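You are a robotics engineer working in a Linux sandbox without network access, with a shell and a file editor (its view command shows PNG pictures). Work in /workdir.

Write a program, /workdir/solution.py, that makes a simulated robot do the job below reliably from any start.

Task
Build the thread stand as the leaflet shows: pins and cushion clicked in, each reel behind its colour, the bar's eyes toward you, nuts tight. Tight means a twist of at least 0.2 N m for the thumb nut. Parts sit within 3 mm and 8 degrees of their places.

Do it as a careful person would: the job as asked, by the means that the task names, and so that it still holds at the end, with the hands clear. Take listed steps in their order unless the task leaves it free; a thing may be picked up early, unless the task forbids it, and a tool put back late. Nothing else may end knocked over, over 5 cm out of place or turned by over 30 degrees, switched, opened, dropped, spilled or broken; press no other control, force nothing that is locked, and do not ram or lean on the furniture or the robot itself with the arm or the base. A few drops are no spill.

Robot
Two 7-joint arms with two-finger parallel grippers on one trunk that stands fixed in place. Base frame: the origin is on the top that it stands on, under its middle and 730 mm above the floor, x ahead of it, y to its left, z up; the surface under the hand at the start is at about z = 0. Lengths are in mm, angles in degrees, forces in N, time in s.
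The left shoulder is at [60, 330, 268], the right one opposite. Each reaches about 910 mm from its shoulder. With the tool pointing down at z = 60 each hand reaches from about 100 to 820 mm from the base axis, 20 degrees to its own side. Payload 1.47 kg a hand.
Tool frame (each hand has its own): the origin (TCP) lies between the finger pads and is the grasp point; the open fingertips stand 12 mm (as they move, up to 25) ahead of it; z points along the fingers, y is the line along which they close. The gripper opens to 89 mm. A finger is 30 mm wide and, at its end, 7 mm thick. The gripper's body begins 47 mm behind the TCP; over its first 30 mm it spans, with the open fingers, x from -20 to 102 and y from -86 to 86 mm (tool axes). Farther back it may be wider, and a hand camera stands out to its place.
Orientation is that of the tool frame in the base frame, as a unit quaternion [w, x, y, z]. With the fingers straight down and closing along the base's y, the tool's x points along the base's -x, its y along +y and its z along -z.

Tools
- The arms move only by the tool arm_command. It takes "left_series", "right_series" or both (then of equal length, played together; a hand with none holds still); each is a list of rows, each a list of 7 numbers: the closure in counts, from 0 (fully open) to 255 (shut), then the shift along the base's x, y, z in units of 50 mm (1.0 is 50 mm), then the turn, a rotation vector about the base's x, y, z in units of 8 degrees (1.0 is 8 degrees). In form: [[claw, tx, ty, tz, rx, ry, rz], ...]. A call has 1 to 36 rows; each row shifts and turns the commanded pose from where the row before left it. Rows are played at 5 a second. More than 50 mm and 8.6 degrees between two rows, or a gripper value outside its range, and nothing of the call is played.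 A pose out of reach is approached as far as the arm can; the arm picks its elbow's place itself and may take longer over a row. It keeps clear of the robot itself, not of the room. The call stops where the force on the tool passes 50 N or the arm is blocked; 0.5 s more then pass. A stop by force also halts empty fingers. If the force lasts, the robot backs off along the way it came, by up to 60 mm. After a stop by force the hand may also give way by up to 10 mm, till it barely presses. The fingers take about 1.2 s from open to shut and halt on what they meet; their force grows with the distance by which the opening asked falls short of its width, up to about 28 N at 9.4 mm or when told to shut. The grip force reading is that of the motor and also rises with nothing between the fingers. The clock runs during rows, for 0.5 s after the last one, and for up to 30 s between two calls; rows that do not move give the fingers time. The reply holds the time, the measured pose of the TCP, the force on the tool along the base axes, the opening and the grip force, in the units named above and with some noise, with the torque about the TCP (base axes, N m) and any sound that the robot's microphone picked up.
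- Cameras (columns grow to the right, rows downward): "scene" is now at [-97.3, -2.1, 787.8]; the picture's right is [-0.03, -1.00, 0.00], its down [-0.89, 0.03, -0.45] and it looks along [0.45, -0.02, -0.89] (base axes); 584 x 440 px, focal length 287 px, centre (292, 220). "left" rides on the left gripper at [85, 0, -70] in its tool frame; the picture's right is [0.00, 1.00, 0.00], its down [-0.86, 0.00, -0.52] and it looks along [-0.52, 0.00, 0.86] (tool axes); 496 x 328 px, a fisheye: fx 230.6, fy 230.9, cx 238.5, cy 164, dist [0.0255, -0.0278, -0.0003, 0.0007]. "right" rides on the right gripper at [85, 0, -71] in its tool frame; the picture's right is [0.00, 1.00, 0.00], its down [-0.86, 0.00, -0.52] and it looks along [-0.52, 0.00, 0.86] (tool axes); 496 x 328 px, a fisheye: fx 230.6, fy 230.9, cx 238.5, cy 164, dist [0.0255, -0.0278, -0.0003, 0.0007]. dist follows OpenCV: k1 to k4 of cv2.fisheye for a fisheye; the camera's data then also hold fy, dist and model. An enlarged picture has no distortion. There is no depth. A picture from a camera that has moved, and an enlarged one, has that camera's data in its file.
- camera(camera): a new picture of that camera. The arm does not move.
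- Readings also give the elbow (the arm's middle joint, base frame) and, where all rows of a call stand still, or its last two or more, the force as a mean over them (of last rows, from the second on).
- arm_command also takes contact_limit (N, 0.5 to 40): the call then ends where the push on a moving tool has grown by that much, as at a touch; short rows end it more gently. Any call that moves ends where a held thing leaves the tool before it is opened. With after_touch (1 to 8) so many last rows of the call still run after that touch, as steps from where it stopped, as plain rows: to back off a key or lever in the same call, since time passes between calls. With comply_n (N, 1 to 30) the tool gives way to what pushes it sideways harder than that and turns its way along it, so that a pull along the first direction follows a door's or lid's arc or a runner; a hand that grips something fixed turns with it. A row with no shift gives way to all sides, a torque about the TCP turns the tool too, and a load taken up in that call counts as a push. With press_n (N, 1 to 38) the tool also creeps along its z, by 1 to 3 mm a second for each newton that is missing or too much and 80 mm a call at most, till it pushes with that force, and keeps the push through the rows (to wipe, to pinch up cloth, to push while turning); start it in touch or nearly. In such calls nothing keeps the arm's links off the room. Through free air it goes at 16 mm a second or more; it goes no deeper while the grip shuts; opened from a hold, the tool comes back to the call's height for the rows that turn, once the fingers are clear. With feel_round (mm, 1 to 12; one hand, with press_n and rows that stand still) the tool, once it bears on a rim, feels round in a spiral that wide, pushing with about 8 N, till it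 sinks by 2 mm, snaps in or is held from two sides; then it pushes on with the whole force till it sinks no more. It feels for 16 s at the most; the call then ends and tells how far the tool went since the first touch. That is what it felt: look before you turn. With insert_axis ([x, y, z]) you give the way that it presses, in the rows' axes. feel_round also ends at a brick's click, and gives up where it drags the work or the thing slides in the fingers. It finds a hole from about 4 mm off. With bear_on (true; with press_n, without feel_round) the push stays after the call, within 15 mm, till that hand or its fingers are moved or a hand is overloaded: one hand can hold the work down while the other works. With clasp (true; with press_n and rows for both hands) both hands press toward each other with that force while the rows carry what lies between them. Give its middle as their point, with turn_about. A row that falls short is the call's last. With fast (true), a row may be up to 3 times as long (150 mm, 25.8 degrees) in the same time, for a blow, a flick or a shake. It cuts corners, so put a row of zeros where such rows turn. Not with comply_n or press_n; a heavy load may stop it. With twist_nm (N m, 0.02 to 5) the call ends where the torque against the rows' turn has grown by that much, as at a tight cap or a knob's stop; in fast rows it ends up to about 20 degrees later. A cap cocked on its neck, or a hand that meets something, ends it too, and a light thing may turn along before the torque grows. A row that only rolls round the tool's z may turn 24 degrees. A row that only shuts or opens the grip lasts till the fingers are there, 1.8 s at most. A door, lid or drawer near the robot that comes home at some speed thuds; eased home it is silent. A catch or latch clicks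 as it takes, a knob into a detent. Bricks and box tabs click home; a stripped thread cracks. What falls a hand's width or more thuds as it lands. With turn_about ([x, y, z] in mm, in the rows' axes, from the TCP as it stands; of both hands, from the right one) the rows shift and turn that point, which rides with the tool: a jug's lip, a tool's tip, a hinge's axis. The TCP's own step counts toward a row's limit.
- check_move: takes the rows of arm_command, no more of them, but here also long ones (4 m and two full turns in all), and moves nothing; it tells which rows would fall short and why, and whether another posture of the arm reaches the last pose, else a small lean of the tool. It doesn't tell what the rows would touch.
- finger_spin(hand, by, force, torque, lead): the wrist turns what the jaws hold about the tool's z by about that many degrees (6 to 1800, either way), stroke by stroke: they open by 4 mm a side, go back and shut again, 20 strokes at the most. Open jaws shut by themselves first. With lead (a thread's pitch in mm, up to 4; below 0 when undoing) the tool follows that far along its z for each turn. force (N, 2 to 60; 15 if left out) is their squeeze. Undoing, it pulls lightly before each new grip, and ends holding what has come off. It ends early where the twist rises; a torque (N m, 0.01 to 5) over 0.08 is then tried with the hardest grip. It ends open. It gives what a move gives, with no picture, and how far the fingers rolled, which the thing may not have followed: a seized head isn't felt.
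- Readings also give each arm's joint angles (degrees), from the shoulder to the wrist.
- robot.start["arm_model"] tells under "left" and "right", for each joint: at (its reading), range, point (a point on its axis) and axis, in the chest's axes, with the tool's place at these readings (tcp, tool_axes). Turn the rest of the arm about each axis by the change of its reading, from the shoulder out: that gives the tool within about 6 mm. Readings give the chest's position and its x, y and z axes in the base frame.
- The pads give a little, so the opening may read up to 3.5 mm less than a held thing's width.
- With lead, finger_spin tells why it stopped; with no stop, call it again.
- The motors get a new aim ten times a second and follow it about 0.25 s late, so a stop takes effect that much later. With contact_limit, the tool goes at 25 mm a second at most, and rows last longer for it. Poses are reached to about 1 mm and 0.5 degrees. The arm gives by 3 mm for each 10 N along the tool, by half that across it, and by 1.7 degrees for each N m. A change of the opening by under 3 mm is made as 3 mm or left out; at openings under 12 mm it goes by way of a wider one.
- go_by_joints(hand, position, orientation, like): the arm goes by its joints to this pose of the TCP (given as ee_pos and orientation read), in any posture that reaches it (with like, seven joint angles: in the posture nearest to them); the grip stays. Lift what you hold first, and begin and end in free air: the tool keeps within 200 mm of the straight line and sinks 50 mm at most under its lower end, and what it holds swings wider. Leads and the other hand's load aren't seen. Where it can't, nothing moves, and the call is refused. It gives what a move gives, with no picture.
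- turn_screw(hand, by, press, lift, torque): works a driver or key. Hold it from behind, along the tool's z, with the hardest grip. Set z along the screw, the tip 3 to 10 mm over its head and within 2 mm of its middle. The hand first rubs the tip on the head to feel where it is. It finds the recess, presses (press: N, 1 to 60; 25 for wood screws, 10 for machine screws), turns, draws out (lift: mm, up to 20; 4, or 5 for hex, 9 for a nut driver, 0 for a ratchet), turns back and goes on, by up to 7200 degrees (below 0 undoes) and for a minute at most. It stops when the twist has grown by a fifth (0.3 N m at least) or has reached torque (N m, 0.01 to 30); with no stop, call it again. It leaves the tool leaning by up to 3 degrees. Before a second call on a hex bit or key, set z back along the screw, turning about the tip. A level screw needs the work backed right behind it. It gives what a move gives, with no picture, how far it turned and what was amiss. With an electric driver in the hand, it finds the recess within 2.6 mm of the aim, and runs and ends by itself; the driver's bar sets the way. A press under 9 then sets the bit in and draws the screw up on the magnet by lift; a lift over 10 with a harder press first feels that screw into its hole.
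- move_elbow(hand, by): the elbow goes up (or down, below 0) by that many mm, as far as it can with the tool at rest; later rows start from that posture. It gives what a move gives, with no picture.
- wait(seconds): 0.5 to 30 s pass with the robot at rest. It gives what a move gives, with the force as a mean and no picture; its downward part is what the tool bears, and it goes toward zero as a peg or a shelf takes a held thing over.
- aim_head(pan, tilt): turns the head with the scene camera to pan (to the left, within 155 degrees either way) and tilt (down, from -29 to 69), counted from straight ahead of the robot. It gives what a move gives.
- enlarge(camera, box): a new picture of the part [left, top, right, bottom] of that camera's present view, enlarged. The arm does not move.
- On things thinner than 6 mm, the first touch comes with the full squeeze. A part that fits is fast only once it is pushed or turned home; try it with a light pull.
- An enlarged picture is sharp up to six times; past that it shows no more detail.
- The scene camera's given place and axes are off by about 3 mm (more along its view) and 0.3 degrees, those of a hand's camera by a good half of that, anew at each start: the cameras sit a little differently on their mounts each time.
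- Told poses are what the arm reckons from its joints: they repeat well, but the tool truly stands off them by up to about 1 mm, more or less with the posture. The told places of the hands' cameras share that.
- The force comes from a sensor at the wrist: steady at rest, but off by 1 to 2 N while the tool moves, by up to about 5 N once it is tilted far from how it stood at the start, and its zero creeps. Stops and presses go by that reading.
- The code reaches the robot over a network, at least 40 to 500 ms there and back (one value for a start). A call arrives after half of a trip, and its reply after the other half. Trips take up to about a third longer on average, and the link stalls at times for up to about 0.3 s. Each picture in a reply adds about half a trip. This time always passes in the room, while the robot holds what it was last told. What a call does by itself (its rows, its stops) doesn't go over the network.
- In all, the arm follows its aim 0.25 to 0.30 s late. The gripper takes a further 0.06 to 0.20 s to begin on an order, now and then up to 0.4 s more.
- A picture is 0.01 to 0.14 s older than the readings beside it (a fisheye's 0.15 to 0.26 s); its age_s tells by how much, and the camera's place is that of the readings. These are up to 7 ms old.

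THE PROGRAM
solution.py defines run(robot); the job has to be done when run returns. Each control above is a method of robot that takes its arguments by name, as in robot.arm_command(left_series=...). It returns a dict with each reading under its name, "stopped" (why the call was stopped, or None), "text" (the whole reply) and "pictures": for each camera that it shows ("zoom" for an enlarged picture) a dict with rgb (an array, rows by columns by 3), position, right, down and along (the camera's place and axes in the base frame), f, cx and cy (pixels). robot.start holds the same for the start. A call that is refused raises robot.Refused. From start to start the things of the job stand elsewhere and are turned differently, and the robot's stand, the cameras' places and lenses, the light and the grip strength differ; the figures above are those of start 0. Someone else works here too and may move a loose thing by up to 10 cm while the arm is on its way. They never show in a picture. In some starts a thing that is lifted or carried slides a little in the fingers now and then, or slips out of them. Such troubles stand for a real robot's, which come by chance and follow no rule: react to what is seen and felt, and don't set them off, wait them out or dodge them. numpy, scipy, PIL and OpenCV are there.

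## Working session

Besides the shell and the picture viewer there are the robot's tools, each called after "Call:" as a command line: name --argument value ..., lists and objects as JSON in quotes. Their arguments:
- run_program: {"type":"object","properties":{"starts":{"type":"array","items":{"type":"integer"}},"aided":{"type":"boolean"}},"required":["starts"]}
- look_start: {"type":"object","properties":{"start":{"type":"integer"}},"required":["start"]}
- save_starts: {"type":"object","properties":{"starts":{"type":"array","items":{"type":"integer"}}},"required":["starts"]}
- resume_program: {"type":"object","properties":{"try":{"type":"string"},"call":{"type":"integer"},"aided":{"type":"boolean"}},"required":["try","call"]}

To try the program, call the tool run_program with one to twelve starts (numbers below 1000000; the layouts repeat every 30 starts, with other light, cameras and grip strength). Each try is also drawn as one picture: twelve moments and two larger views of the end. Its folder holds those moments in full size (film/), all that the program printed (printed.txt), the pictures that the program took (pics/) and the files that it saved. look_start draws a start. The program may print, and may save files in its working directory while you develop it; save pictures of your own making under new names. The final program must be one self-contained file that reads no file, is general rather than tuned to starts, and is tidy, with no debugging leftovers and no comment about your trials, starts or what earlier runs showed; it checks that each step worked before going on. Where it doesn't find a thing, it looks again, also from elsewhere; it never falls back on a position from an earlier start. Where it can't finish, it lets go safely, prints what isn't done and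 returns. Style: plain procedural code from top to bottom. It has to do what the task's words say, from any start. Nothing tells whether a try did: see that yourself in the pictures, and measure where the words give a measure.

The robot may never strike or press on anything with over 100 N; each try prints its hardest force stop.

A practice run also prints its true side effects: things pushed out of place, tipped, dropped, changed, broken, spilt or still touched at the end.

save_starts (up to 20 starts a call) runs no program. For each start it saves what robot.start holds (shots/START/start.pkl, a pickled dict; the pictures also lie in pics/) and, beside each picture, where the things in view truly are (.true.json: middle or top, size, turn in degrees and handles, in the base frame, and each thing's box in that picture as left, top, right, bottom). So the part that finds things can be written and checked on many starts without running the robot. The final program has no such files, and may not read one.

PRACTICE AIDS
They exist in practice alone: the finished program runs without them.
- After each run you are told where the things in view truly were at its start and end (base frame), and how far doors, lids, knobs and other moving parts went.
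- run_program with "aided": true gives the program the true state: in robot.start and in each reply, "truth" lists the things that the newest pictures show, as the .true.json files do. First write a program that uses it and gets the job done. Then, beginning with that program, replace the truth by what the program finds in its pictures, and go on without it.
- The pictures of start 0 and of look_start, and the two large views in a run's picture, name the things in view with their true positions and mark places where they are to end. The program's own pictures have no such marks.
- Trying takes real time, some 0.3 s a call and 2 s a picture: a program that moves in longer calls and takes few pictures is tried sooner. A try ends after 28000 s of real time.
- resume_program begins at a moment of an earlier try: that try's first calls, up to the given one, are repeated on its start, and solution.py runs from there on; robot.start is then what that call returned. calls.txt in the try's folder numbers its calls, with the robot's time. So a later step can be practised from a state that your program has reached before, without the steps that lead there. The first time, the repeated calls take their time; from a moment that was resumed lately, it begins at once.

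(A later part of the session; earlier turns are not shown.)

Call:
run_program --starts '[240,241,242,243,244,245,246,247,248,249,252,253]' --aided true

```text
start 240: the program ran to its end; ended at 2961 s after 1096 calls; force stops 0; side effects: none; picture: runs/039_start240/film.png
truly, at the start (base frame, mm): thread stand base middle [254.0, 7.0, 64.0], turned 82.0 degrees; cotton reel middle [275.0, 224.0, 30.0], turned 4.0 degrees; cotton reel middle [210.0, 283.0, 30.0], turned 4.0 degrees; cotton reel middle [335.0, 228.0, 30.0], turned 4.0 degrees; cotton reel middle [215.0, 219.0, 30.0], turned 4.0 degrees; cotton reel middle [330.0, 292.0, 30.0], turned 4.0 degrees; cotton reel middle [270.0, 287.0, 30.0], turned 4.0 degrees; thimble middle [316.0, -376.0, 11.0], turned 131.0 degrees; guide bar middle [305.0, -220.0, 20.0], turned 0.0 degrees; reel pin middle [200.0, -265.0, 45.0], turned 0.0 degrees; reel pin middle [200.0, -310.0, 45.0], turned 0.0 degrees; reel pin middle [235.0, -265.0, 45.0], turned 0.0 degrees; reel pin middle [235.0, -310.0, 45.0], turned 0.0 degrees; reel pin middle [270.0, -265.0, 45.0], turned 0.0 degrees; reel pin middle [270.0, -310.0, 45.0], turned 0.0 degrees; pin cushion middle [319.0, -288.0, 30.0], turned 0.0 degrees
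truly, at the end (base frame, mm): thread stand base middle [240.0, -1.0, 64.0], turned -89.0 degrees; cotton reel middle [207.0, 105.0, 43.0], turned -59.0 degrees; cotton reel middle [210.0, 283.0, 30.0], turned 4.0 degrees; cotton reel middle [209.0, 20.0, 43.0], turned 38.0 degrees; cotton reel middle [215.0, 219.0, 30.0], turned 4.0 degrees; cotton reel middle [211.0, -67.0, 43.0], turned -130.0 degrees; cotton reel middle [270.0, 287.0, 30.0], turned 4.0 degrees; thimble middle [359.0, -272.0, 15.0], turned 179.0 degrees; guide bar middle [298.0, -154.0, 13.0], turned 0.0 degrees; reel pin middle [207.0, 106.0, 42.0], turned 85.0 degrees; reel pin middle [209.0, 20.0, 42.0], turned 25.0 degrees; reel pin middle [211.0, -66.0, 42.0], turned 138.0 degrees; reel pin middle [234.0, -310.0, 45.0], turned 0.0 degrees; reel pin middle [269.0, -265.0, 45.0], turned 0.0 degrees; reel pin middle [269.0, -310.0, 45.0], turned 0.0 degrees; pin cushion middle [281.0, 40.0, 27.0], turned 98.0 degrees
Not done: pin, pin, pin, reel, reel, reel, thimble, bar, nut

start 241: the program ran to its end; ended at 3269 s after 1014 calls; force stops 0; side effects: none; picture: runs/039_start241/film.png
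truly, at the start (base frame, mm): thread stand base middle [305.0, 6.0, 64.0], turned 161.0 degrees; cotton reel middle [325.0, 173.0, 30.0], turned 0.0 degrees; cotton reel middle [265.0, 237.0, 30.0], turned 0.0 degrees; cotton reel middle [385.0, 173.0, 30.0], turned 0.0 degrees; cotton reel middle [265.0, 173.0, 30.0], turned 0.0 degrees; cotton reel middle [385.0, 237.0, 30.0], turned 0.0 degrees; cotton reel middle [325.0, 237.0, 30.0], turned 0.0 degrees; thimble middle [429.0, -441.0, 11.0], turned 116.0 degrees; guide bar middle [355.0, -270.0, 20.0], turned 0.0 degrees; reel pin middle [250.0, -315.0, 45.0], turned 0.0 degrees; reel pin middle [250.0, -360.0, 45.0], turned 0.0 degrees; reel pin middle [285.0, -315.0, 45.0], turned 0.0 degrees; reel pin middle [285.0, -360.0, 45.0], turned 0.0 degrees; reel pin middle [320.0, -315.0, 45.0], turned 0.0 degrees; reel pin middle [320.0, -360.0, 45.0], turned 0.0 degrees; pin cushion middle [369.0, -338.0, 30.0], turned 0.0 degrees
truly, at the end (base frame, mm): thread stand base middle [266.0, -37.0, 64.0], turned -92.0 degrees; cotton reel middle [239.0, 71.0, 43.0], turned -67.0 degrees; cotton reel middle [265.0, 237.0, 30.0], turned 0.0 degrees; cotton reel middle [140.0, -16.0, 13.0], turned -153.0 degrees; cotton reel middle [265.0, 173.0, 30.0], turned 0.0 degrees; cotton reel middle [234.0, -101.0, 43.0], turned -68.0 degrees; cotton reel middle [325.0, 237.0, 30.0], turned 0.0 degrees; thimble middle [307.0, -84.0, 27.0], turned -11.0 degrees; guide bar middle [304.0, -38.0, 111.0], turned -92.0 degrees; reel pin middle [239.0, 71.0, 42.0], turned 150.0 degrees; reel pin middle [237.0, -15.0, 42.0], turned 29.0 degrees; reel pin middle [234.0, -101.0, 42.0], turned -10.0 degrees; reel pin middle [285.0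, -360.0, 45.0], turned 0.0 degrees; reel pin middle [320.0, -315.0, 45.0], turned 0.0 degrees; reel pin middle [320.0, -360.0, 45.0], turned 0.0 degrees; pin cushion middle [309.0, 2.0, 27.0], turned 58.0 degrees
Not done: pin, pin, pin, reel, reel, reel, reel, nut

start 242: the program ran to its end; ended at 3747 s after 1104 calls; force stops 0; side effects: none; picture: runs/039_start242/film.png
truly, at the start (base frame, mm): thread stand base middle [355.0, -73.0, 64.0], turned 174.0 degrees; cotton reel middle [375.0, 173.0, 30.0], turned 0.0 degrees; cotton reel middle [315.0, 237.0, 30.0], turned 0.0 degrees; cotton reel middle [435.0, 173.0, 30.0], turned 0.0 degrees; cotton reel middle [315.0, 173.0, 30.0], turned 0.0 degrees; cotton reel middle [435.0, 237.0, 30.0], turned 0.0 degrees; cotton reel middle [375.0, 237.0, 30.0], turned 0.0 degrees; thimble middle [446.0, -450.0, 11.0], turned -20.0 degrees; guide bar middle [405.0, -270.0, 20.0], turned 0.0 degrees; reel pin middle [300.0, -315.0, 45.0], turned 0.0 degrees; reel pin middle [300.0, -360.0, 45.0], turned 0.0 degrees; reel pin middle [335.0, -315.0, 45.0], turned 0.0 degrees; reel pin middle [335.0, -360.0, 45.0], turned 0.0 degrees; reel pin middle [370.0, -315.0, 45.0], turned 0.0 degrees; reel pin middle [370.0, -360.0, 45.0], turned 0.0 degrees; pin cushion middle [419.0, -338.0, 30.0], turned 0.0 degrees
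truly, at the end (base frame, mm): thread stand base middle [274.0, -43.0, 64.0], turned -92.0 degrees; cotton reel middle [246.0, 66.0, 43.0], turned -166.0 degrees; cotton reel middle [315.0, 237.0, 30.0], turned 0.0 degrees; cotton reel middle [244.0, -19.0, 43.0], turned 84.0 degrees; cotton reel middle [315.0, 173.0, 30.0], turned 0.0 degrees; cotton reel middle [242.0, -106.0, 43.0], turned -67.0 degrees; cotton reel middle [375.0, 237.0, 30.0], turned 0.0 degrees; thimble middle [388.0, -327.0, 30.0], turned 5.0 degrees; guide bar middle [313.0, -43.0, 111.0], turned -92.0 degrees; reel pin middle [245.0, -20.0, 42.0], turned 13.0 degrees; reel pin middle [247.0, 66.0, 42.0], turned 109.0 degrees; reel pin middle [242.0, -106.0, 42.0], turned 80.0 degrees; reel pin middle [335.0, -360.0, 45.0], turned 0.0 degrees; reel pin middle [370.0, -315.0, 45.0], turned 0.0 degrees; reel pin middle [370.0, -360.0, 45.0], turned 0.0 degrees; pin cushion middle [329.0, 4.0, 37.0], turned 83.0 degrees
Not done: pin, pin, pin, reel, reel, reel, thimble, cushion, nut

start 243: the program ran to its end; ended at 2450 s after 985 calls; force stops 0; side effects: none; picture: runs/039_start243/film.png
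truly, at the start (base frame, mm): thread stand base middle [353.0, 80.0, 64.0], turned -11.0 degrees; cotton reel middle [367.0, 277.0, 30.0], turned 2.0 degrees; cotton reel middle [305.0, 339.0, 30.0], turned 2.0 degrees; cotton reel middle [427.0, 278.0, 30.0], turned 2.0 degrees; cotton reel middle [307.0, 275.0, 30.0], turned 2.0 degrees; cotton reel middle [425.0, 342.0, 30.0], turned 2.0 degrees; cotton reel middle [365.0, 340.0, 30.0], turned 2.0 degrees; thimble middle [383.0, -320.0, 11.0], turned 65.0 degrees; guide bar middle [405.0, -170.0, 20.0], turned 0.0 degrees; reel pin middle [300.0, -215.0, 45.0], turned 0.0 degrees; reel pin middle [300.0, -260.0, 45.0], turned 0.0 degrees; reel pin middle [335.0, -215.0, 45.0], turned 0.0 degrees; reel pin middle [335.0, -260.0, 45.0], turned 0.0 degrees; reel pin middle [370.0, -215.0, 45.0], turned 0.0 degrees; reel pin middle [370.0, -260.0, 45.0], turned 0.0 degrees; pin cushion middle [419.0, -238.0, 30.0], turned 0.0 degrees
truly, at the end (base frame, mm): thread stand base middle [259.0, 33.0, 64.0], turned -88.0 degrees; cotton reel middle [224.0, 139.0, 43.0], turned -90.0 degrees; cotton reel middle [305.0, 339.0, 30.0], turned 2.0 degrees; cotton reel middle [228.0, 55.0, 43.0], turned 117.0 degrees; cotton reel middle [307.0, 275.0, 30.0], turned 2.0 degrees; cotton reel middle [231.0, -33.0, 43.0], turned 126.0 degrees; cotton reel middle [365.0, 341.0, 30.0], turned 2.0 degrees; thimble middle [302.0, -12.0, 27.0], turned -146.0 degrees; guide bar middle [334.0, 6.0, 21.0], turned -9.0 degrees; reel pin middle [228.0, 54.0, 42.0], turned 18.0 degrees; reel pin middle [225.0, 139.0, 42.0], turned 142.0 degrees; reel pin middle [337.0, -214.0, 45.0], turned 0.0 degrees; reel pin middle [231.0, -32.0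, 42.0], turned -28.0 degrees; reel pin middle [372.0, -214.0, 45.0], turned 0.0 degrees; reel pin middle [372.0, -259.0, 45.0], turned 0.0 degrees; pin cushion middle [299.0, 75.0, 27.0], turned 10.0 degrees
Not done: pin, pin, pin, reel, reel, reel, bar

start 244: the program ran to its end; ended at 3602 s after 1352 calls; force stops 0; side effects: none; picture: runs/039_start244/film.png
truly, at the start (base frame, mm): thread stand base middle [296.0, -31.0, 64.0], turned -175.0 degrees; cotton reel middle [325.0, 173.0, 30.0], turned 0.0 degrees; cotton reel middle [265.0, 237.0, 30.0], turned 0.0 degrees; cotton reel middle [385.0, 173.0, 30.0], turned 0.0 degrees; cotton reel middle [265.0, 173.0, 30.0], turned 0.0 degrees; cotton reel middle [385.0, 237.0, 30.0], turned 0.0 degrees; cotton reel middle [325.0, 237.0, 30.0], turned 0.0 degrees; thimble middle [316.0, -418.0, 11.0], turned -161.0 degrees; guide bar middle [355.0, -270.0, 20.0], turned 0.0 degrees; reel pin middle [250.0, -315.0, 45.0], turned 0.0 degrees; reel pin middle [250.0, -360.0, 45.0], turned 0.0 degrees; reel pin middle [285.0, -315.0, 45.0], turned 0.0 degrees; reel pin middle [285.0, -360.0, 45.0], turned 0.0 degrees; reel pin middle [320.0, -315.0, 45.0], turned 0.0 degrees; reel pin middle [320.0, -360.0, 45.0], turned 0.0 degrees; pin cushion middle [369.0, -338.0, 30.0], turned 0.0 degrees
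truly, at the end (base frame, mm): thread stand base middle [281.0, -49.0, 64.0], turned -92.0 degrees; cotton reel middle [253.0, 59.0, 43.0], turned 149.0 degrees; cotton reel middle [265.0, 237.0, 30.0], turned 0.0 degrees; cotton reel middle [251.0, -27.0, 43.0], turned -31.0 degrees; cotton reel middle [248.0, 209.0, 19.0], turned 27.0 degrees; cotton reel middle [250.0, -114.0, 43.0], turned -67.0 degrees; cotton reel middle [325.0, 237.0, 30.0], turned 0.0 degrees; thimble middle [322.0, -96.0, 27.0], turned -105.0 degrees; guide bar middle [351.0, -200.0, 13.0], turned 3.0 degrees; reel pin middle [251.0, -27.0, 42.0], turned -16.0 degrees; reel pin middle [254.0, 59.0, 42.0], turned -163.0 degrees; reel pin middle [289.0, -317.0, 45.0], turned 0.0 degrees; reel pin middle [249.0, -113.0, 42.0], turned 83.0 degrees; reel pin middle [324.0, -316.0, 45.0], turned 0.0 degrees; reel pin middle [324.0, -361.0, 45.0], turned 0.0 degrees; pin cushion middle [324.0, -11.0, 27.0], turned 123.0 degrees
Not done: pin, pin, pin, reel, reel, reel, bar

start 245: the program ran to its end; ended at 2828 s after 1085 calls; force stops 1, the hardest at 50 N; side effects: none; picture: runs/039_start245/film.png
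truly, at the start (base frame, mm): thread stand base middle [362.0, -4.0, 64.0], turned -103.0 degrees; cotton reel middle [375.0, 223.0, 30.0], turned 0.0 degrees; cotton reel middle [315.0, 287.0, 30.0], turned 0.0 degrees; cotton reel middle [435.0, 223.0, 30.0], turned 0.0 degrees; cotton reel middle [315.0, 223.0, 30.0], turned 0.0 degrees; cotton reel middle [435.0, 287.0, 30.0], turned 0.0 degrees; cotton reel middle [375.0, 287.0, 30.0], turned 0.0 degrees; thimble middle [328.0, -397.0, 11.0], turned 3.0 degrees; guide bar middle [405.0, -220.0, 20.0], turned 0.0 degrees; reel pin middle [300.0, -265.0, 45.0], turned 0.0 degrees; reel pin middle [300.0, -310.0, 45.0], turned 0.0 degrees; reel pin middle [335.0, -265.0, 45.0], turned 0.0 degrees; reel pin middle [335.0, -310.0, 45.0], turned 0.0 degrees; reel pin middle [370.0, -265.0, 45.0], turned 0.0 degrees; reel pin middle [370.0, -310.0, 45.0], turned 0.0 degrees; pin cushion middle [419.0, -288.0, 30.0], turned 0.0 degrees
truly, at the end (base frame, mm): thread stand base middle [239.0, 2.0, 64.0], turned -92.0 degrees; cotton reel middle [213.0, 111.0, 43.0], turned 59.0 degrees; cotton reel middle [315.0, 287.0, 30.0], turned 0.0 degrees; cotton reel middle [210.0, 24.0, 43.0], turned -31.0 degrees; cotton reel middle [315.0, 223.0, 30.0], turned 0.0 degrees; cotton reel middle [207.0, -61.0, 43.0], turned -149.0 degrees; cotton reel middle [375.0, 287.0, 30.0], turned 0.0 degrees; thimble middle [280.0, -44.0, 27.0], turned 106.0 degrees; guide bar middle [277.0, 1.0, 111.0], turned -92.0 degrees; reel pin middle [212.0, 111.0, 42.0], turned 26.0 degrees; reel pin middle [209.0, 25.0, 42.0], turned 48.0 degrees; reel pin middle [207.0, -61.0, 42.0], turned -40.0 degrees; reel pin middle [335.0, -310.0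, 45.0], turned 0.0 degrees; reel pin middle [370.0, -265.0, 45.0], turned 0.0 degrees; reel pin middle [370.0, -310.0, 45.0], turned 0.0 degrees; pin cushion middle [327.0, -60.0, 19.0], turned -38.0 degrees
Not done: pin, pin, pin, reel, reel, reel, cushion

start 246: the program ran to its end; ended at 2894 s after 1193 calls; force stops 0; side effects: none; picture: runs/039_start246/film.png
truly, at the start (base frame, mm): thread stand base middle [332.0, -5.0, 64.0], turned -174.0 degrees; cotton reel middle [375.0, 223.0, 30.0], turned 0.0 degrees; cotton reel middle [315.0, 287.0, 30.0], turned 0.0 degrees; cotton reel middle [435.0, 223.0, 30.0], turned 0.0 degrees; cotton reel middle [315.0, 223.0, 30.0], turned 0.0 degrees; cotton reel middle [435.0, 287.0, 30.0], turned 0.0 degrees; cotton reel middle [375.0, 287.0, 30.0], turned 0.0 degrees; thimble middle [485.0, -397.0, 11.0], turned -98.0 degrees; guide bar middle [405.0, -220.0, 20.0], turned 0.0 degrees; reel pin middle [300.0, -265.0, 45.0], turned 0.0 degrees; reel pin middle [300.0, -310.0, 45.0], turned 0.0 degrees; reel pin middle [335.0, -265.0, 45.0], turned 0.0 degrees; reel pin middle [335.0, -310.0, 45.0], turned 0.0 degrees; reel pin middle [370.0, -265.0, 45.0], turned 0.0 degrees; reel pin middle [370.0, -310.0, 45.0], turned 0.0 degrees; pin cushion middle [419.0, -288.0, 30.0], turned 0.0 degrees
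truly, at the end (base frame, mm): thread stand base middle [239.0, 5.0, 64.0], turned -92.0 degrees; cotton reel middle [341.0, 145.0, 13.0], turned -176.0 degrees; cotton reel middle [315.0, 287.0, 30.0], turned 0.0 degrees; cotton reel middle [210.0, 27.0, 43.0], turned 2.0 degrees; cotton reel middle [315.0, 223.0, 30.0], turned 0.0 degrees; cotton reel middle [207.0, -59.0, 43.0], turned -67.0 degrees; cotton reel middle [375.0, 287.0, 30.0], turned 0.0 degrees; thimble middle [401.0, -239.0, 17.0], turned 126.0 degrees; guide bar middle [404.0, -225.0, 20.0], turned 7.0 degrees; reel pin middle [210.0, 28.0, 42.0], turned -167.0 degrees; reel pin middle [213.0, 114.0, 42.0], turned 26.0 degrees; reel pin middle [207.0, -58.0, 42.0], turned 94.0 degrees; reel pin middle [335.0, -310.0, 45.0], turned 0.0 degrees; reel pin middle [370.0, -265.0, 45.0], turned 0.0 degrees; reel pin middle [370.0, -310.0, 45.0], turned 0.0 degrees; pin cushion middle [282.0, 44.0, 27.0], turned 30.0 degrees
Not done: pin, pin, pin, reel, reel, reel, reel, thimble, bar, nut

start 247: the program ran to its end; ended at 14 s after 6 calls; force stops 0; side effects: none; picture: runs/039_start247/film.png
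truly, at the start (base frame, mm): thread stand base middle [269.0, 9.0, 64.0], turned 86.0 degrees; cotton reel middle [275.0, 223.0, 30.0], turned 0.0 degrees; cotton reel middle [215.0, 287.0, 30.0], turned 0.0 degrees; cotton reel middle [335.0, 223.0, 30.0], turned 0.0 degrees; cotton reel middle [215.0, 223.0, 30.0], turned 0.0 degrees; cotton reel middle [335.0, 287.0, 30.0], turned 0.0 degrees; cotton reel middle [275.0, 287.0, 30.0], turned 0.0 degrees; thimble middle [364.0, -340.0, 17.0], turned 13.0 degrees; guide bar middle [305.0, -220.0, 20.0], turned 0.0 degrees; reel pin middle [200.0, -265.0, 45.0], turned 0.0 degrees; reel pin middle [200.0, -310.0, 45.0], turned 0.0 degrees; reel pin middle [235.0, -265.0, 45.0], turned 0.0 degrees; reel pin middle [235.0, -310.0, 45.0], turned 0.0 degrees; reel pin middle [270.0, -265.0, 45.0], turned 0.0 degrees; reel pin middle [270.0, -310.0, 45.0], turned 0.0 degrees; pin cushion middle [319.0, -288.0, 30.0], turned 0.0 degrees
truly, at the end (base frame, mm): thread stand base middle [269.0, 9.0, 64.0], turned 86.0 degrees; cotton reel middle [275.0, 223.0, 30.0], turned 0.0 degrees; cotton reel middle [215.0, 287.0, 30.0], turned 0.0 degrees; cotton reel middle [335.0, 223.0, 30.0], turned 0.0 degrees; cotton reel middle [215.0, 223.0, 30.0], turned 0.0 degrees; cotton reel middle [335.0, 287.0, 30.0], turned 0.0 degrees; cotton reel middle [275.0, 287.0, 30.0], turned 0.0 degrees; thimble middle [364.0, -340.0, 17.0], turned 13.0 degrees; guide bar middle [305.0, -220.0, 20.0], turned 0.0 degrees; reel pin middle [200.0, -265.0, 45.0], turned 0.0 degrees; reel pin middle [200.0, -310.0, 45.0], turned 0.0 degrees; reel pin middle [235.0, -265.0, 45.0], turned 0.0 degrees; reel pin middle [235.0, -310.0, 45.0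], turned 0.0 degrees; reel pin middle [270.0, -265.0, 45.0], turned 0.0 degrees; reel pin middle [270.0, -310.0, 45.0], turned 0.0 degrees; pin cushion middle [319.0, -288.0, 30.0], turned 0.0 degrees
Not done: base facing the robot, pin, pin, pin, pin, pin, pin, reel, reel, reel, reel, reel, reel, thimble, cushion, bar, nut, nut

start 248: the program ran to its end; ended at 2503 s after 1017 calls; force stops 0; side effects: none; picture: runs/039_start248/film.png
truly, at the start (base frame, mm): thread stand base middle [338.0, -121.0, 64.0], turned 0.0 degrees; cotton reel middle [375.0, 173.0, 30.0], turned 0.0 degrees; cotton reel middle [315.0, 237.0, 30.0], turned 0.0 degrees; cotton reel middle [435.0, 173.0, 30.0], turned 0.0 degrees; cotton reel middle [315.0, 173.0, 30.0], turned 0.0 degrees; cotton reel middle [435.0, 237.0, 30.0], turned 0.0 degrees; cotton reel middle [375.0, 237.0, 30.0], turned 0.0 degrees; thimble middle [472.0, -447.0, 11.0], turned 43.0 degrees; guide bar middle [405.0, -270.0, 20.0], turned 0.0 degrees; reel pin middle [300.0, -315.0, 45.0], turned 0.0 degrees; reel pin middle [300.0, -360.0, 45.0], turned 0.0 degrees; reel pin middle [335.0, -315.0, 45.0], turned 0.0 degrees; reel pin middle [335.0, -360.0, 45.0], turned 0.0 degrees; reel pin middle [370.0, -315.0, 45.0], turned 0.0 degrees; reel pin middle [370.0, -360.0, 45.0], turned 0.0 degrees; pin cushion middle [419.0, -338.0, 30.0], turned 0.0 degrees
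truly, at the end (base frame, mm): thread stand base middle [271.0, -42.0, 64.0], turned -89.0 degrees; cotton reel middle [240.0, 64.0, 43.0], turned -76.0 degrees; cotton reel middle [315.0, 237.0, 30.0], turned 0.0 degrees; cotton reel middle [241.0, -20.0, 43.0], turned 121.0 degrees; cotton reel middle [315.0, 173.0, 30.0], turned 0.0 degrees; cotton reel middle [241.0, -108.0, 43.0], turned -63.0 degrees; cotton reel middle [375.0, 237.0, 30.0], turned 0.0 degrees; thimble middle [314.0, -87.0, 27.0], turned -41.0 degrees; guide bar middle [405.0, -270.0, 20.0], turned 0.0 degrees; reel pin middle [240.0, 65.0, 42.0], turned 131.0 degrees; reel pin middle [241.0, -21.0, 42.0], turned 41.0 degrees; reel pin middle [242.0, -107.0, 42.0], turned 86.0 degrees; reel pin middle [335.0, -360.0, 45.0], turned 0.0 degrees; reel pin middle [370.0, -315.0, 45.0], turned 0.0 degrees; reel pin middle [370.0, -360.0, 45.0], turned 0.0 degrees; pin cushion middle [410.0, -267.0, 45.0], turned 19.0 degrees
Not done: pin, pin, pin, reel, reel, reel, cushion, bar

start 249: the program ran to its end; ended at 2550 s after 927 calls; force stops 0; side effects: none; picture: runs/039_start249/film.png
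truly, at the start (base frame, mm): thread stand base middle [338.0, 119.0, 64.0], turned -23.0 degrees; cotton reel middle [375.0, 323.0, 30.0], turned 0.0 degrees; cotton reel middle [315.0, 387.0, 30.0], turned 0.0 degrees; cotton reel middle [435.0, 323.0, 30.0], turned 0.0 degrees; cotton reel middle [315.0, 323.0, 30.0], turned 0.0 degrees; cotton reel middle [435.0, 387.0, 30.0], turned 0.0 degrees; cotton reel middle [375.0, 387.0, 30.0], turned 0.0 degrees; thimble middle [423.0, -296.0, 11.0], turned 154.0 degrees; guide bar middle [405.0, -120.0, 20.0], turned 0.0 degrees; reel pin middle [300.0, -165.0, 45.0], turned 0.0 degrees; reel pin middle [300.0, -210.0, 45.0], turned 0.0 degrees; reel pin middle [335.0, -165.0, 45.0], turned 0.0 degrees; reel pin middle [335.0, -210.0, 45.0], turned 0.0 degrees; reel pin middle [370.0, -165.0, 45.0], turned 0.0 degrees; reel pin middle [370.0, -210.0, 45.0], turned 0.0 degrees; pin cushion middle [419.0, -188.0, 30.0], turned 0.0 degrees
truly, at the end (base frame, mm): thread stand base middle [320.0, 87.0, 64.0], turned -88.0 degrees; cotton reel middle [287.0, 193.0, 43.0], turned -137.0 degrees; cotton reel middle [315.0, 387.0, 30.0], turned 0.0 degrees; cotton reel middle [290.0, 107.0, 43.0], turned -50.0 degrees; cotton reel middle [315.0, 323.0, 30.0], turned 0.0 degrees; cotton reel middle [292.0, 21.0, 43.0], turned -17.0 degrees; cotton reel middle [375.0, 386.0, 30.0], turned 0.0 degrees; thimble middle [363.0, 43.0, 27.0], turned -129.0 degrees; guide bar middle [395.0, -17.0, 27.0], turned -8.0 degrees; reel pin middle [287.0, 193.0, 42.0], turned 32.0 degrees; reel pin middle [289.0, 107.0, 42.0], turned -13.0 degrees; reel pin middle [292.0, 21.0, 42.0], turned -29.0 degrees; reel pin middle [335.0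, -210.0, 45.0], turned 0.0 degrees; reel pin middle [370.0, -165.0, 45.0], turned 0.0 degrees; reel pin middle [370.0, -210.0, 45.0], turned 0.0 degrees; pin cushion middle [361.0, 128.0, 27.0], turned 8.0 degrees
Not done: pin, pin, pin, reel, reel, reel, bar, nut

start 252: the program ran to its end; ended at 2755 s after 964 calls; force stops 0; side effects: none; picture: runs/039_start252/film.png
truly, at the start (base frame, mm): thread stand base middle [356.0, 138.0, 64.0], turned -22.0 degrees; cotton reel middle [375.0, 323.0, 30.0], turned 0.0 degrees; cotton reel middle [315.0, 387.0, 30.0], turned 0.0 degrees; cotton reel middle [435.0, 323.0, 30.0], turned 0.0 degrees; cotton reel middle [315.0, 323.0, 30.0], turned 0.0 degrees; cotton reel middle [435.0, 387.0, 30.0], turned 0.0 degrees; cotton reel middle [375.0, 387.0, 30.0], turned 0.0 degrees; thimble middle [450.0, -280.0, 9.0], turned -178.0 degrees; guide bar middle [405.0, -120.0, 20.0], turned 0.0 degrees; reel pin middle [300.0, -165.0, 45.0], turned 0.0 degrees; reel pin middle [300.0, -210.0, 45.0], turned 0.0 degrees; reel pin middle [335.0, -165.0, 45.0], turned 0.0 degrees; reel pin middle [335.0, -210.0, 45.0], turned 0.0 degrees; reel pin middle [370.0, -165.0, 45.0], turned 0.0 degrees; reel pin middle [370.0, -210.0, 45.0], turned 0.0 degrees; pin cushion middle [419.0, -188.0, 30.0], turned 0.0 degrees
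truly, at the end (base frame, mm): thread stand base middle [323.0, 86.0, 64.0], turned -90.0 degrees; cotton reel middle [207.0, 86.0, 13.0], turned -107.0 degrees; cotton reel middle [315.0, 387.0, 30.0], turned 0.0 degrees; cotton reel middle [293.0, 108.0, 43.0], turned -151.0 degrees; cotton reel middle [315.0, 323.0, 30.0], turned 0.0 degrees; cotton reel middle [293.0, 22.0, 43.0], turned -120.0 degrees; cotton reel middle [375.0, 387.0, 30.0], turned 0.0 degrees; thimble middle [364.0, 42.0, 27.0], turned 44.0 degrees; guide bar middle [361.0, 87.0, 111.0], turned -90.0 degrees; reel pin middle [293.0, 194.0, 42.0], turned 126.0 degrees; reel pin middle [293.0, 108.0, 42.0], turned 40.0 degrees; reel pin middle [335.0, -165.0, 45.0], turned 0.0 degrees; reel pin middle [293.0, 22.0, 42.0], turned 4.0 degrees; reel pin middle [370.0, -165.0, 45.0], turned 0.0 degrees; reel pin middle [370.0, -210.0, 45.0], turned 0.0 degrees; pin cushion middle [365.0, 126.0, 27.0], turned 15.0 degrees
Not done: pin, pin, pin, reel, reel, reel, reel

start 253: the program ran to its end; ended at 11 s after 5 calls; force stops 0; side effects: none; picture: runs/039_start253/film.png
truly, at the start (base frame, mm): thread stand base middle [302.0, -38.0, 64.0], turned -149.0 degrees; cotton reel middle [325.0, 223.0, 30.0], turned 0.0 degrees; cotton reel middle [265.0, 287.0, 30.0], turned 0.0 degrees; cotton reel middle [385.0, 223.0, 30.0], turned 0.0 degrees; cotton reel middle [265.0, 223.0, 30.0], turned 0.0 degrees; cotton reel middle [385.0, 287.0, 30.0], turned 0.0 degrees; cotton reel middle [325.0, 287.0, 30.0], turned 0.0 degrees; thimble middle [435.0, -402.0, 11.0], turned -70.0 degrees; guide bar middle [355.0, -220.0, 20.0], turned 0.0 degrees; reel pin middle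 [250.0, -265.0, 45.0], turned 0.0 degrees; reel pin middle [250.0, -310.0, 45.0], turned 0.0 degrees; reel pin middle [285.0, -265.0, 45.0], turned 0.0 degrees; reel pin middle [285.0, -310.0, 45.0], turned 0.0 degrees; reel pin middle [320.0, -265.0, 45.0], turned 0.0 degrees; reel pin middle [320.0, -310.0, 45.0], turned 0.0 degrees; pin cushion middle [369.0, -288.0, 30.0], turned 0.0 degrees
truly, at the end (base frame, mm): thread stand base middle [302.0, -38.0, 64.0], turned -149.0 degrees; cotton reel middle [325.0, 223.0, 30.0], turned 0.0 degrees; cotton reel middle [265.0, 287.0, 30.0], turned 0.0 degrees; cotton reel middle [385.0, 223.0, 30.0], turned 0.0 degrees; cotton reel middle [265.0, 223.0, 30.0], turned 0.0 degrees; cotton reel middle [385.0, 287.0, 30.0], turned 0.0 degrees; cotton reel middle [325.0, 287.0, 30.0], turned 0.0 degrees; thimble middle [435.0, -402.0, 11.0], turned -70.0 degrees; guide bar middle [355.0, -220.0, 20.0], turned 0.0 degrees; reel pin middle [250.0, -265.0, 45.0], turned 0.0 degrees; reel pin middle [250.0, -310.0, 45.0], turned 0.0 degrees; reel pin middle [285.0, -265.0, 45.0], turned 0.0 degrees; reel pin middle [285.0, -310.0, 45.0], turned 0.0 degrees; reel pin middle [320.0, -265.0, 45.0], turned 0.0 degrees; reel pin middle [320.0, -310.0, 45.0], turned 0.0 degrees; pin cushion middle [369.0, -288.0, 30.0], turned 0.0 degrees
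Not done: base facing the robot, pin, pin, pin, pin, pin, pin, reel, reel, reel, reel, reel, reel, thimble, cushion, bar, nut, nut
```

```bash
cd /workdir; cat runs/039_start247/log.txt | cut -c1-330; cat runs/039_start253/log.txt | cut -c1-330; dev/s.sh '039*' | cut -c1-330; tail -qn1 runs/039*/log.txt | tr '\n' ' '
```

```text
  1    0.9 mov unfold_arms | l [320.2  -0.4 349.1] d[-0.1 -0.1 -0.1] y-0.1 g88.8 F[-0.1  0.1  0. ] J3 122 J7 -85 E[294 390 443]  
  2    2.9 arm unfold_arms | l [319.7   0.1 239.8] d[-0.5  0.5 -0.2] y0.0 g88.8 F[ 0.  -0.2  0.2] J3 114 J7 -82 E[312 416 401]  
  3    6.9 arm unfold_arms | l [330.3 366.  229.1] d[ 0.3  1.  -0.9] y0.0 g88.8 F[-0.1  0.   0. ] J3 134 J7 -120 E[103 624 250]  
  4   11.1 go_ unfold_arms | l [330.  364.7 230.6] d[ 0.  -0.3  0.6] y90.0 g88.8 F[ 0.   0.  -0.2] J3 -8 J7 -92 E[-94 341 523]  
  5   12.6 go_ unfold_arms | r [ 382.6 -323.2  363.4] d[-37.8 -20.1  10.6] y-16.4 g88.8 F[0.2 0.3 0.1] J3 -42 J7 -120 E[  52 -562  455] stopped (right hand): the arm was blocked (hand on something outside) ['the right wrist leant on something, up to 36 N']
  6   13.8 go_ travel<park<withdraw | r [ 372.8 -326.8  361.3] d[-9.8 -3.6 -2.1] y-21.3 g88.8 F[0.1 0.1 0.1] J3 -40 J7 -118 E[  28 -554  462] stopped (right hand): the arm was blocked (hand on something outside) ['the right wrist leant on something, up to 33 N']
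real 13.07651424407959 cpu 0.433001714
  1    1.3 arm unfold_arms | l [461.1  38.4 223.1] d[0. 0. 0.] y0.0 g88.8 F[0.1 0.2 0. ] J3 14 J7 -143 E[128 288 555]  
  2    5.4 arm unfold_arms | l [330.7 365.5 230.3] d[0.7 0.5 0.3] y0.0 g88.8 F[ 0.2  0.1 -0.2] J3 -21 J7 -173 E[-93 400 514]  
  3    7.9 go_ unfold_arms | l [329.7 365.  230.2] d[-0.3  0.   0.2] y89.8 g88.8 F[ 0.1  0.4 -0.2] J3 -7 J7 -92 E[-93 340 523]  
  4    9.3 go_ unfold_arms | r [ 392.8 -301.9  355.6] d[-12.7  -9.8   2.7] y-5.5 g88.8 F[ 0.1 -0.2 -0.2] J3 -46 J7 -123 E[ 112 -571  435] stopped (right hand): the arm was blocked ['the right wrist leant on something, up to 42 N']
  5   10.4 go_ travel<park<withdraw | r [ 389.3 -304.5  355.3] d[-3.5 -2.6 -0.3] y-7.1 g88.8 F[-0.1  0.1  0.2] J3 -45 J7 -122 E[ 103 -571  438] stopped (right hand): the arm was blocked (hand on something outside) ['the right wrist leant on something, up to 21 N']
real 11.29767370223999 cpu 0.572278194
039_start240 pi@111 pi@134 pi@157 re@212[D] re@296[TDU] re@351[TD] th!FAIL@388[pTD] th!FAIL@471[ppp] th!FAIL@555[ppp] cu!FAIL@610[TDp] cu@677[p] ba!FAIL@709[TD] ba!FAIL@757 ba!FAIL@805 nu@880[D] nu!FAIL@945[D] nu!FAIL@1025[pp] nu!FAIL@1095[pp] 
039_start241 pi@108 pi@128 pi@149 re@205[D] re!FAIL@242[TD] re!FAIL@296[TDp] re!FAIL@365 re@401 re!FAIL@470 th@546[DU] cu@608[TD] ba@677[TDsH] nu@735[TD] nu!FAIL@799[D] nu!FAIL@897[pp] nu!FAIL@1011[ppp] 
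039_start242 pi@96 pi@117 pi@140 re@194[TD] re@248[TD] re@299[TD] th!FAIL@343[TDp] th!FAIL@427[ppp] th!FAIL@510[ppp] cu!FAIL@587[TDiih] cu!FAIL@677[ppp] cu!FAIL@767[ppp] ba@838[D] nu@897[D] nu!FAIL@961[D] nu!FAIL@1030 nu!FAIL@1101[p] 
039_start243 pi@94 pi@117 pi@138 re@194[TD] re@275[TDU] re@357[TDU] th!FAIL@393[TDp] th@497[ppRU] cu@590[TDUH] ba!FAIL@624[D] ba!FAIL@672 ba!FAIL@720 nu!FAIL@788[TDp] nu!FAIL@846[TDp] nu@919[p] nu@981[U] 
039_start244 pi@95 pi@116 pi@136 re!FAIL@185[DTh] re@253[TD] re@308[TD] re@384[TU] th!FAIL@436[TDp] th!FAIL@533[ppp] th@664[ppU] cu!FAIL@702[Dp] cu!FAIL@934[iiiiiiiiuhhihhihhihhihhihhihhihhiTuup] cu@980 ba!FAIL@1013[TD] ba!FAIL@1061 ba!FAIL@1109 nu!FAIL@1169[TDp] nu!FAIL@1230[pTD] nu@1309[p] nu@1349[U] 
039_start245 pi@97 pi@118 pi@194[ThNU] re!FAIL@232[TDp] re@306[TD] re@383[TDU] re@481[ppU] th@567[TDOU] cu!FAIL@604[TDp] cu!FAIL@684[ppp] cu!FAIL@760[ppp] ba@846[TDsH] nu@903[TD] nu!FAIL@962[Dp] nu@1082[pU] 
039_start246 pi@96 pi@119 pi@138 re!FAIL@178[TD] re@248[TD] re@301[TD] re!FAIL@370 re!FAIL@436 th!FAIL@499[TDp] th!FAIL@586[ppp] th!FAIL@669[ppp] cu@743[D] ba!FAIL@776[pp] ba!FAIL@851[ppp] ba!FAIL@927[ppp] nu@1007[TD] nu!FAIL@1046[TDp] nu!FAIL@1118[ppp] nu!FAIL@1190[ppp] 
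039_start247  XX
039_start248 pi@92 pi@112 pi@134 re@189[TD] re@279[TDU] re@333[TD] th@419[DU] cu!FAIL@477[TDp] cu!FAIL@554[ppp] cu!FAIL@631[ppp] ba!FAIL@686[pp] ba!FAIL@772[ppp] ba!FAIL@855[ppp] nu@931[TD] nu!FAIL@970[Dp] nu@1014 
039_start249 pi@91 pi@114 pi@133 re@191[D] re@246[TD] re@300[TD] th!FAIL@351[TDp] th@449[pU] cu@503[TD] ba!FAIL@535[D] ba!FAIL@583 ba!FAIL@631 nu@705[TD] nu!FAIL@768[TD] nu!FAIL@845[p] nu!FAIL@924[pp] 
039_start252 pi@96 pi@118 pi@139 re!FAIL@204[TDp] re!FAIL@259[pTD] re!FAIL@317[TDp] re!FAIL@425[ppp] re@463 re@484 re!FAIL@574[ppp] th@673[UTD] cu!FAIL@713[TDp] cu@768[H] ba@838[DsH] nu@898[TD] nu@964[TDs] 
039_start253  XX
real 6925.77271938324 cpu 1297.963231627 real 6954.096639156342 cpu 1021.726165182 real 8915.354211807251 cpu 2313.752406771 real 5457.829630851746 cpu 833.614414682 real 7747.703983068466 cpu 1300.634800759 real 6063.488547086716 cpu 1003.554243173 real 6356.743502378464 cpu 1238.0511687 real 13.07651424407959 cpu 0.433001714 real 6326.23592543602 cpu 1233.037915982 real 6004.14528298378 cpu 1100.097901944 real 5575.053919792175 cpu 806.177860809 real 11.29767370223999 cpu 0.572278194 
```

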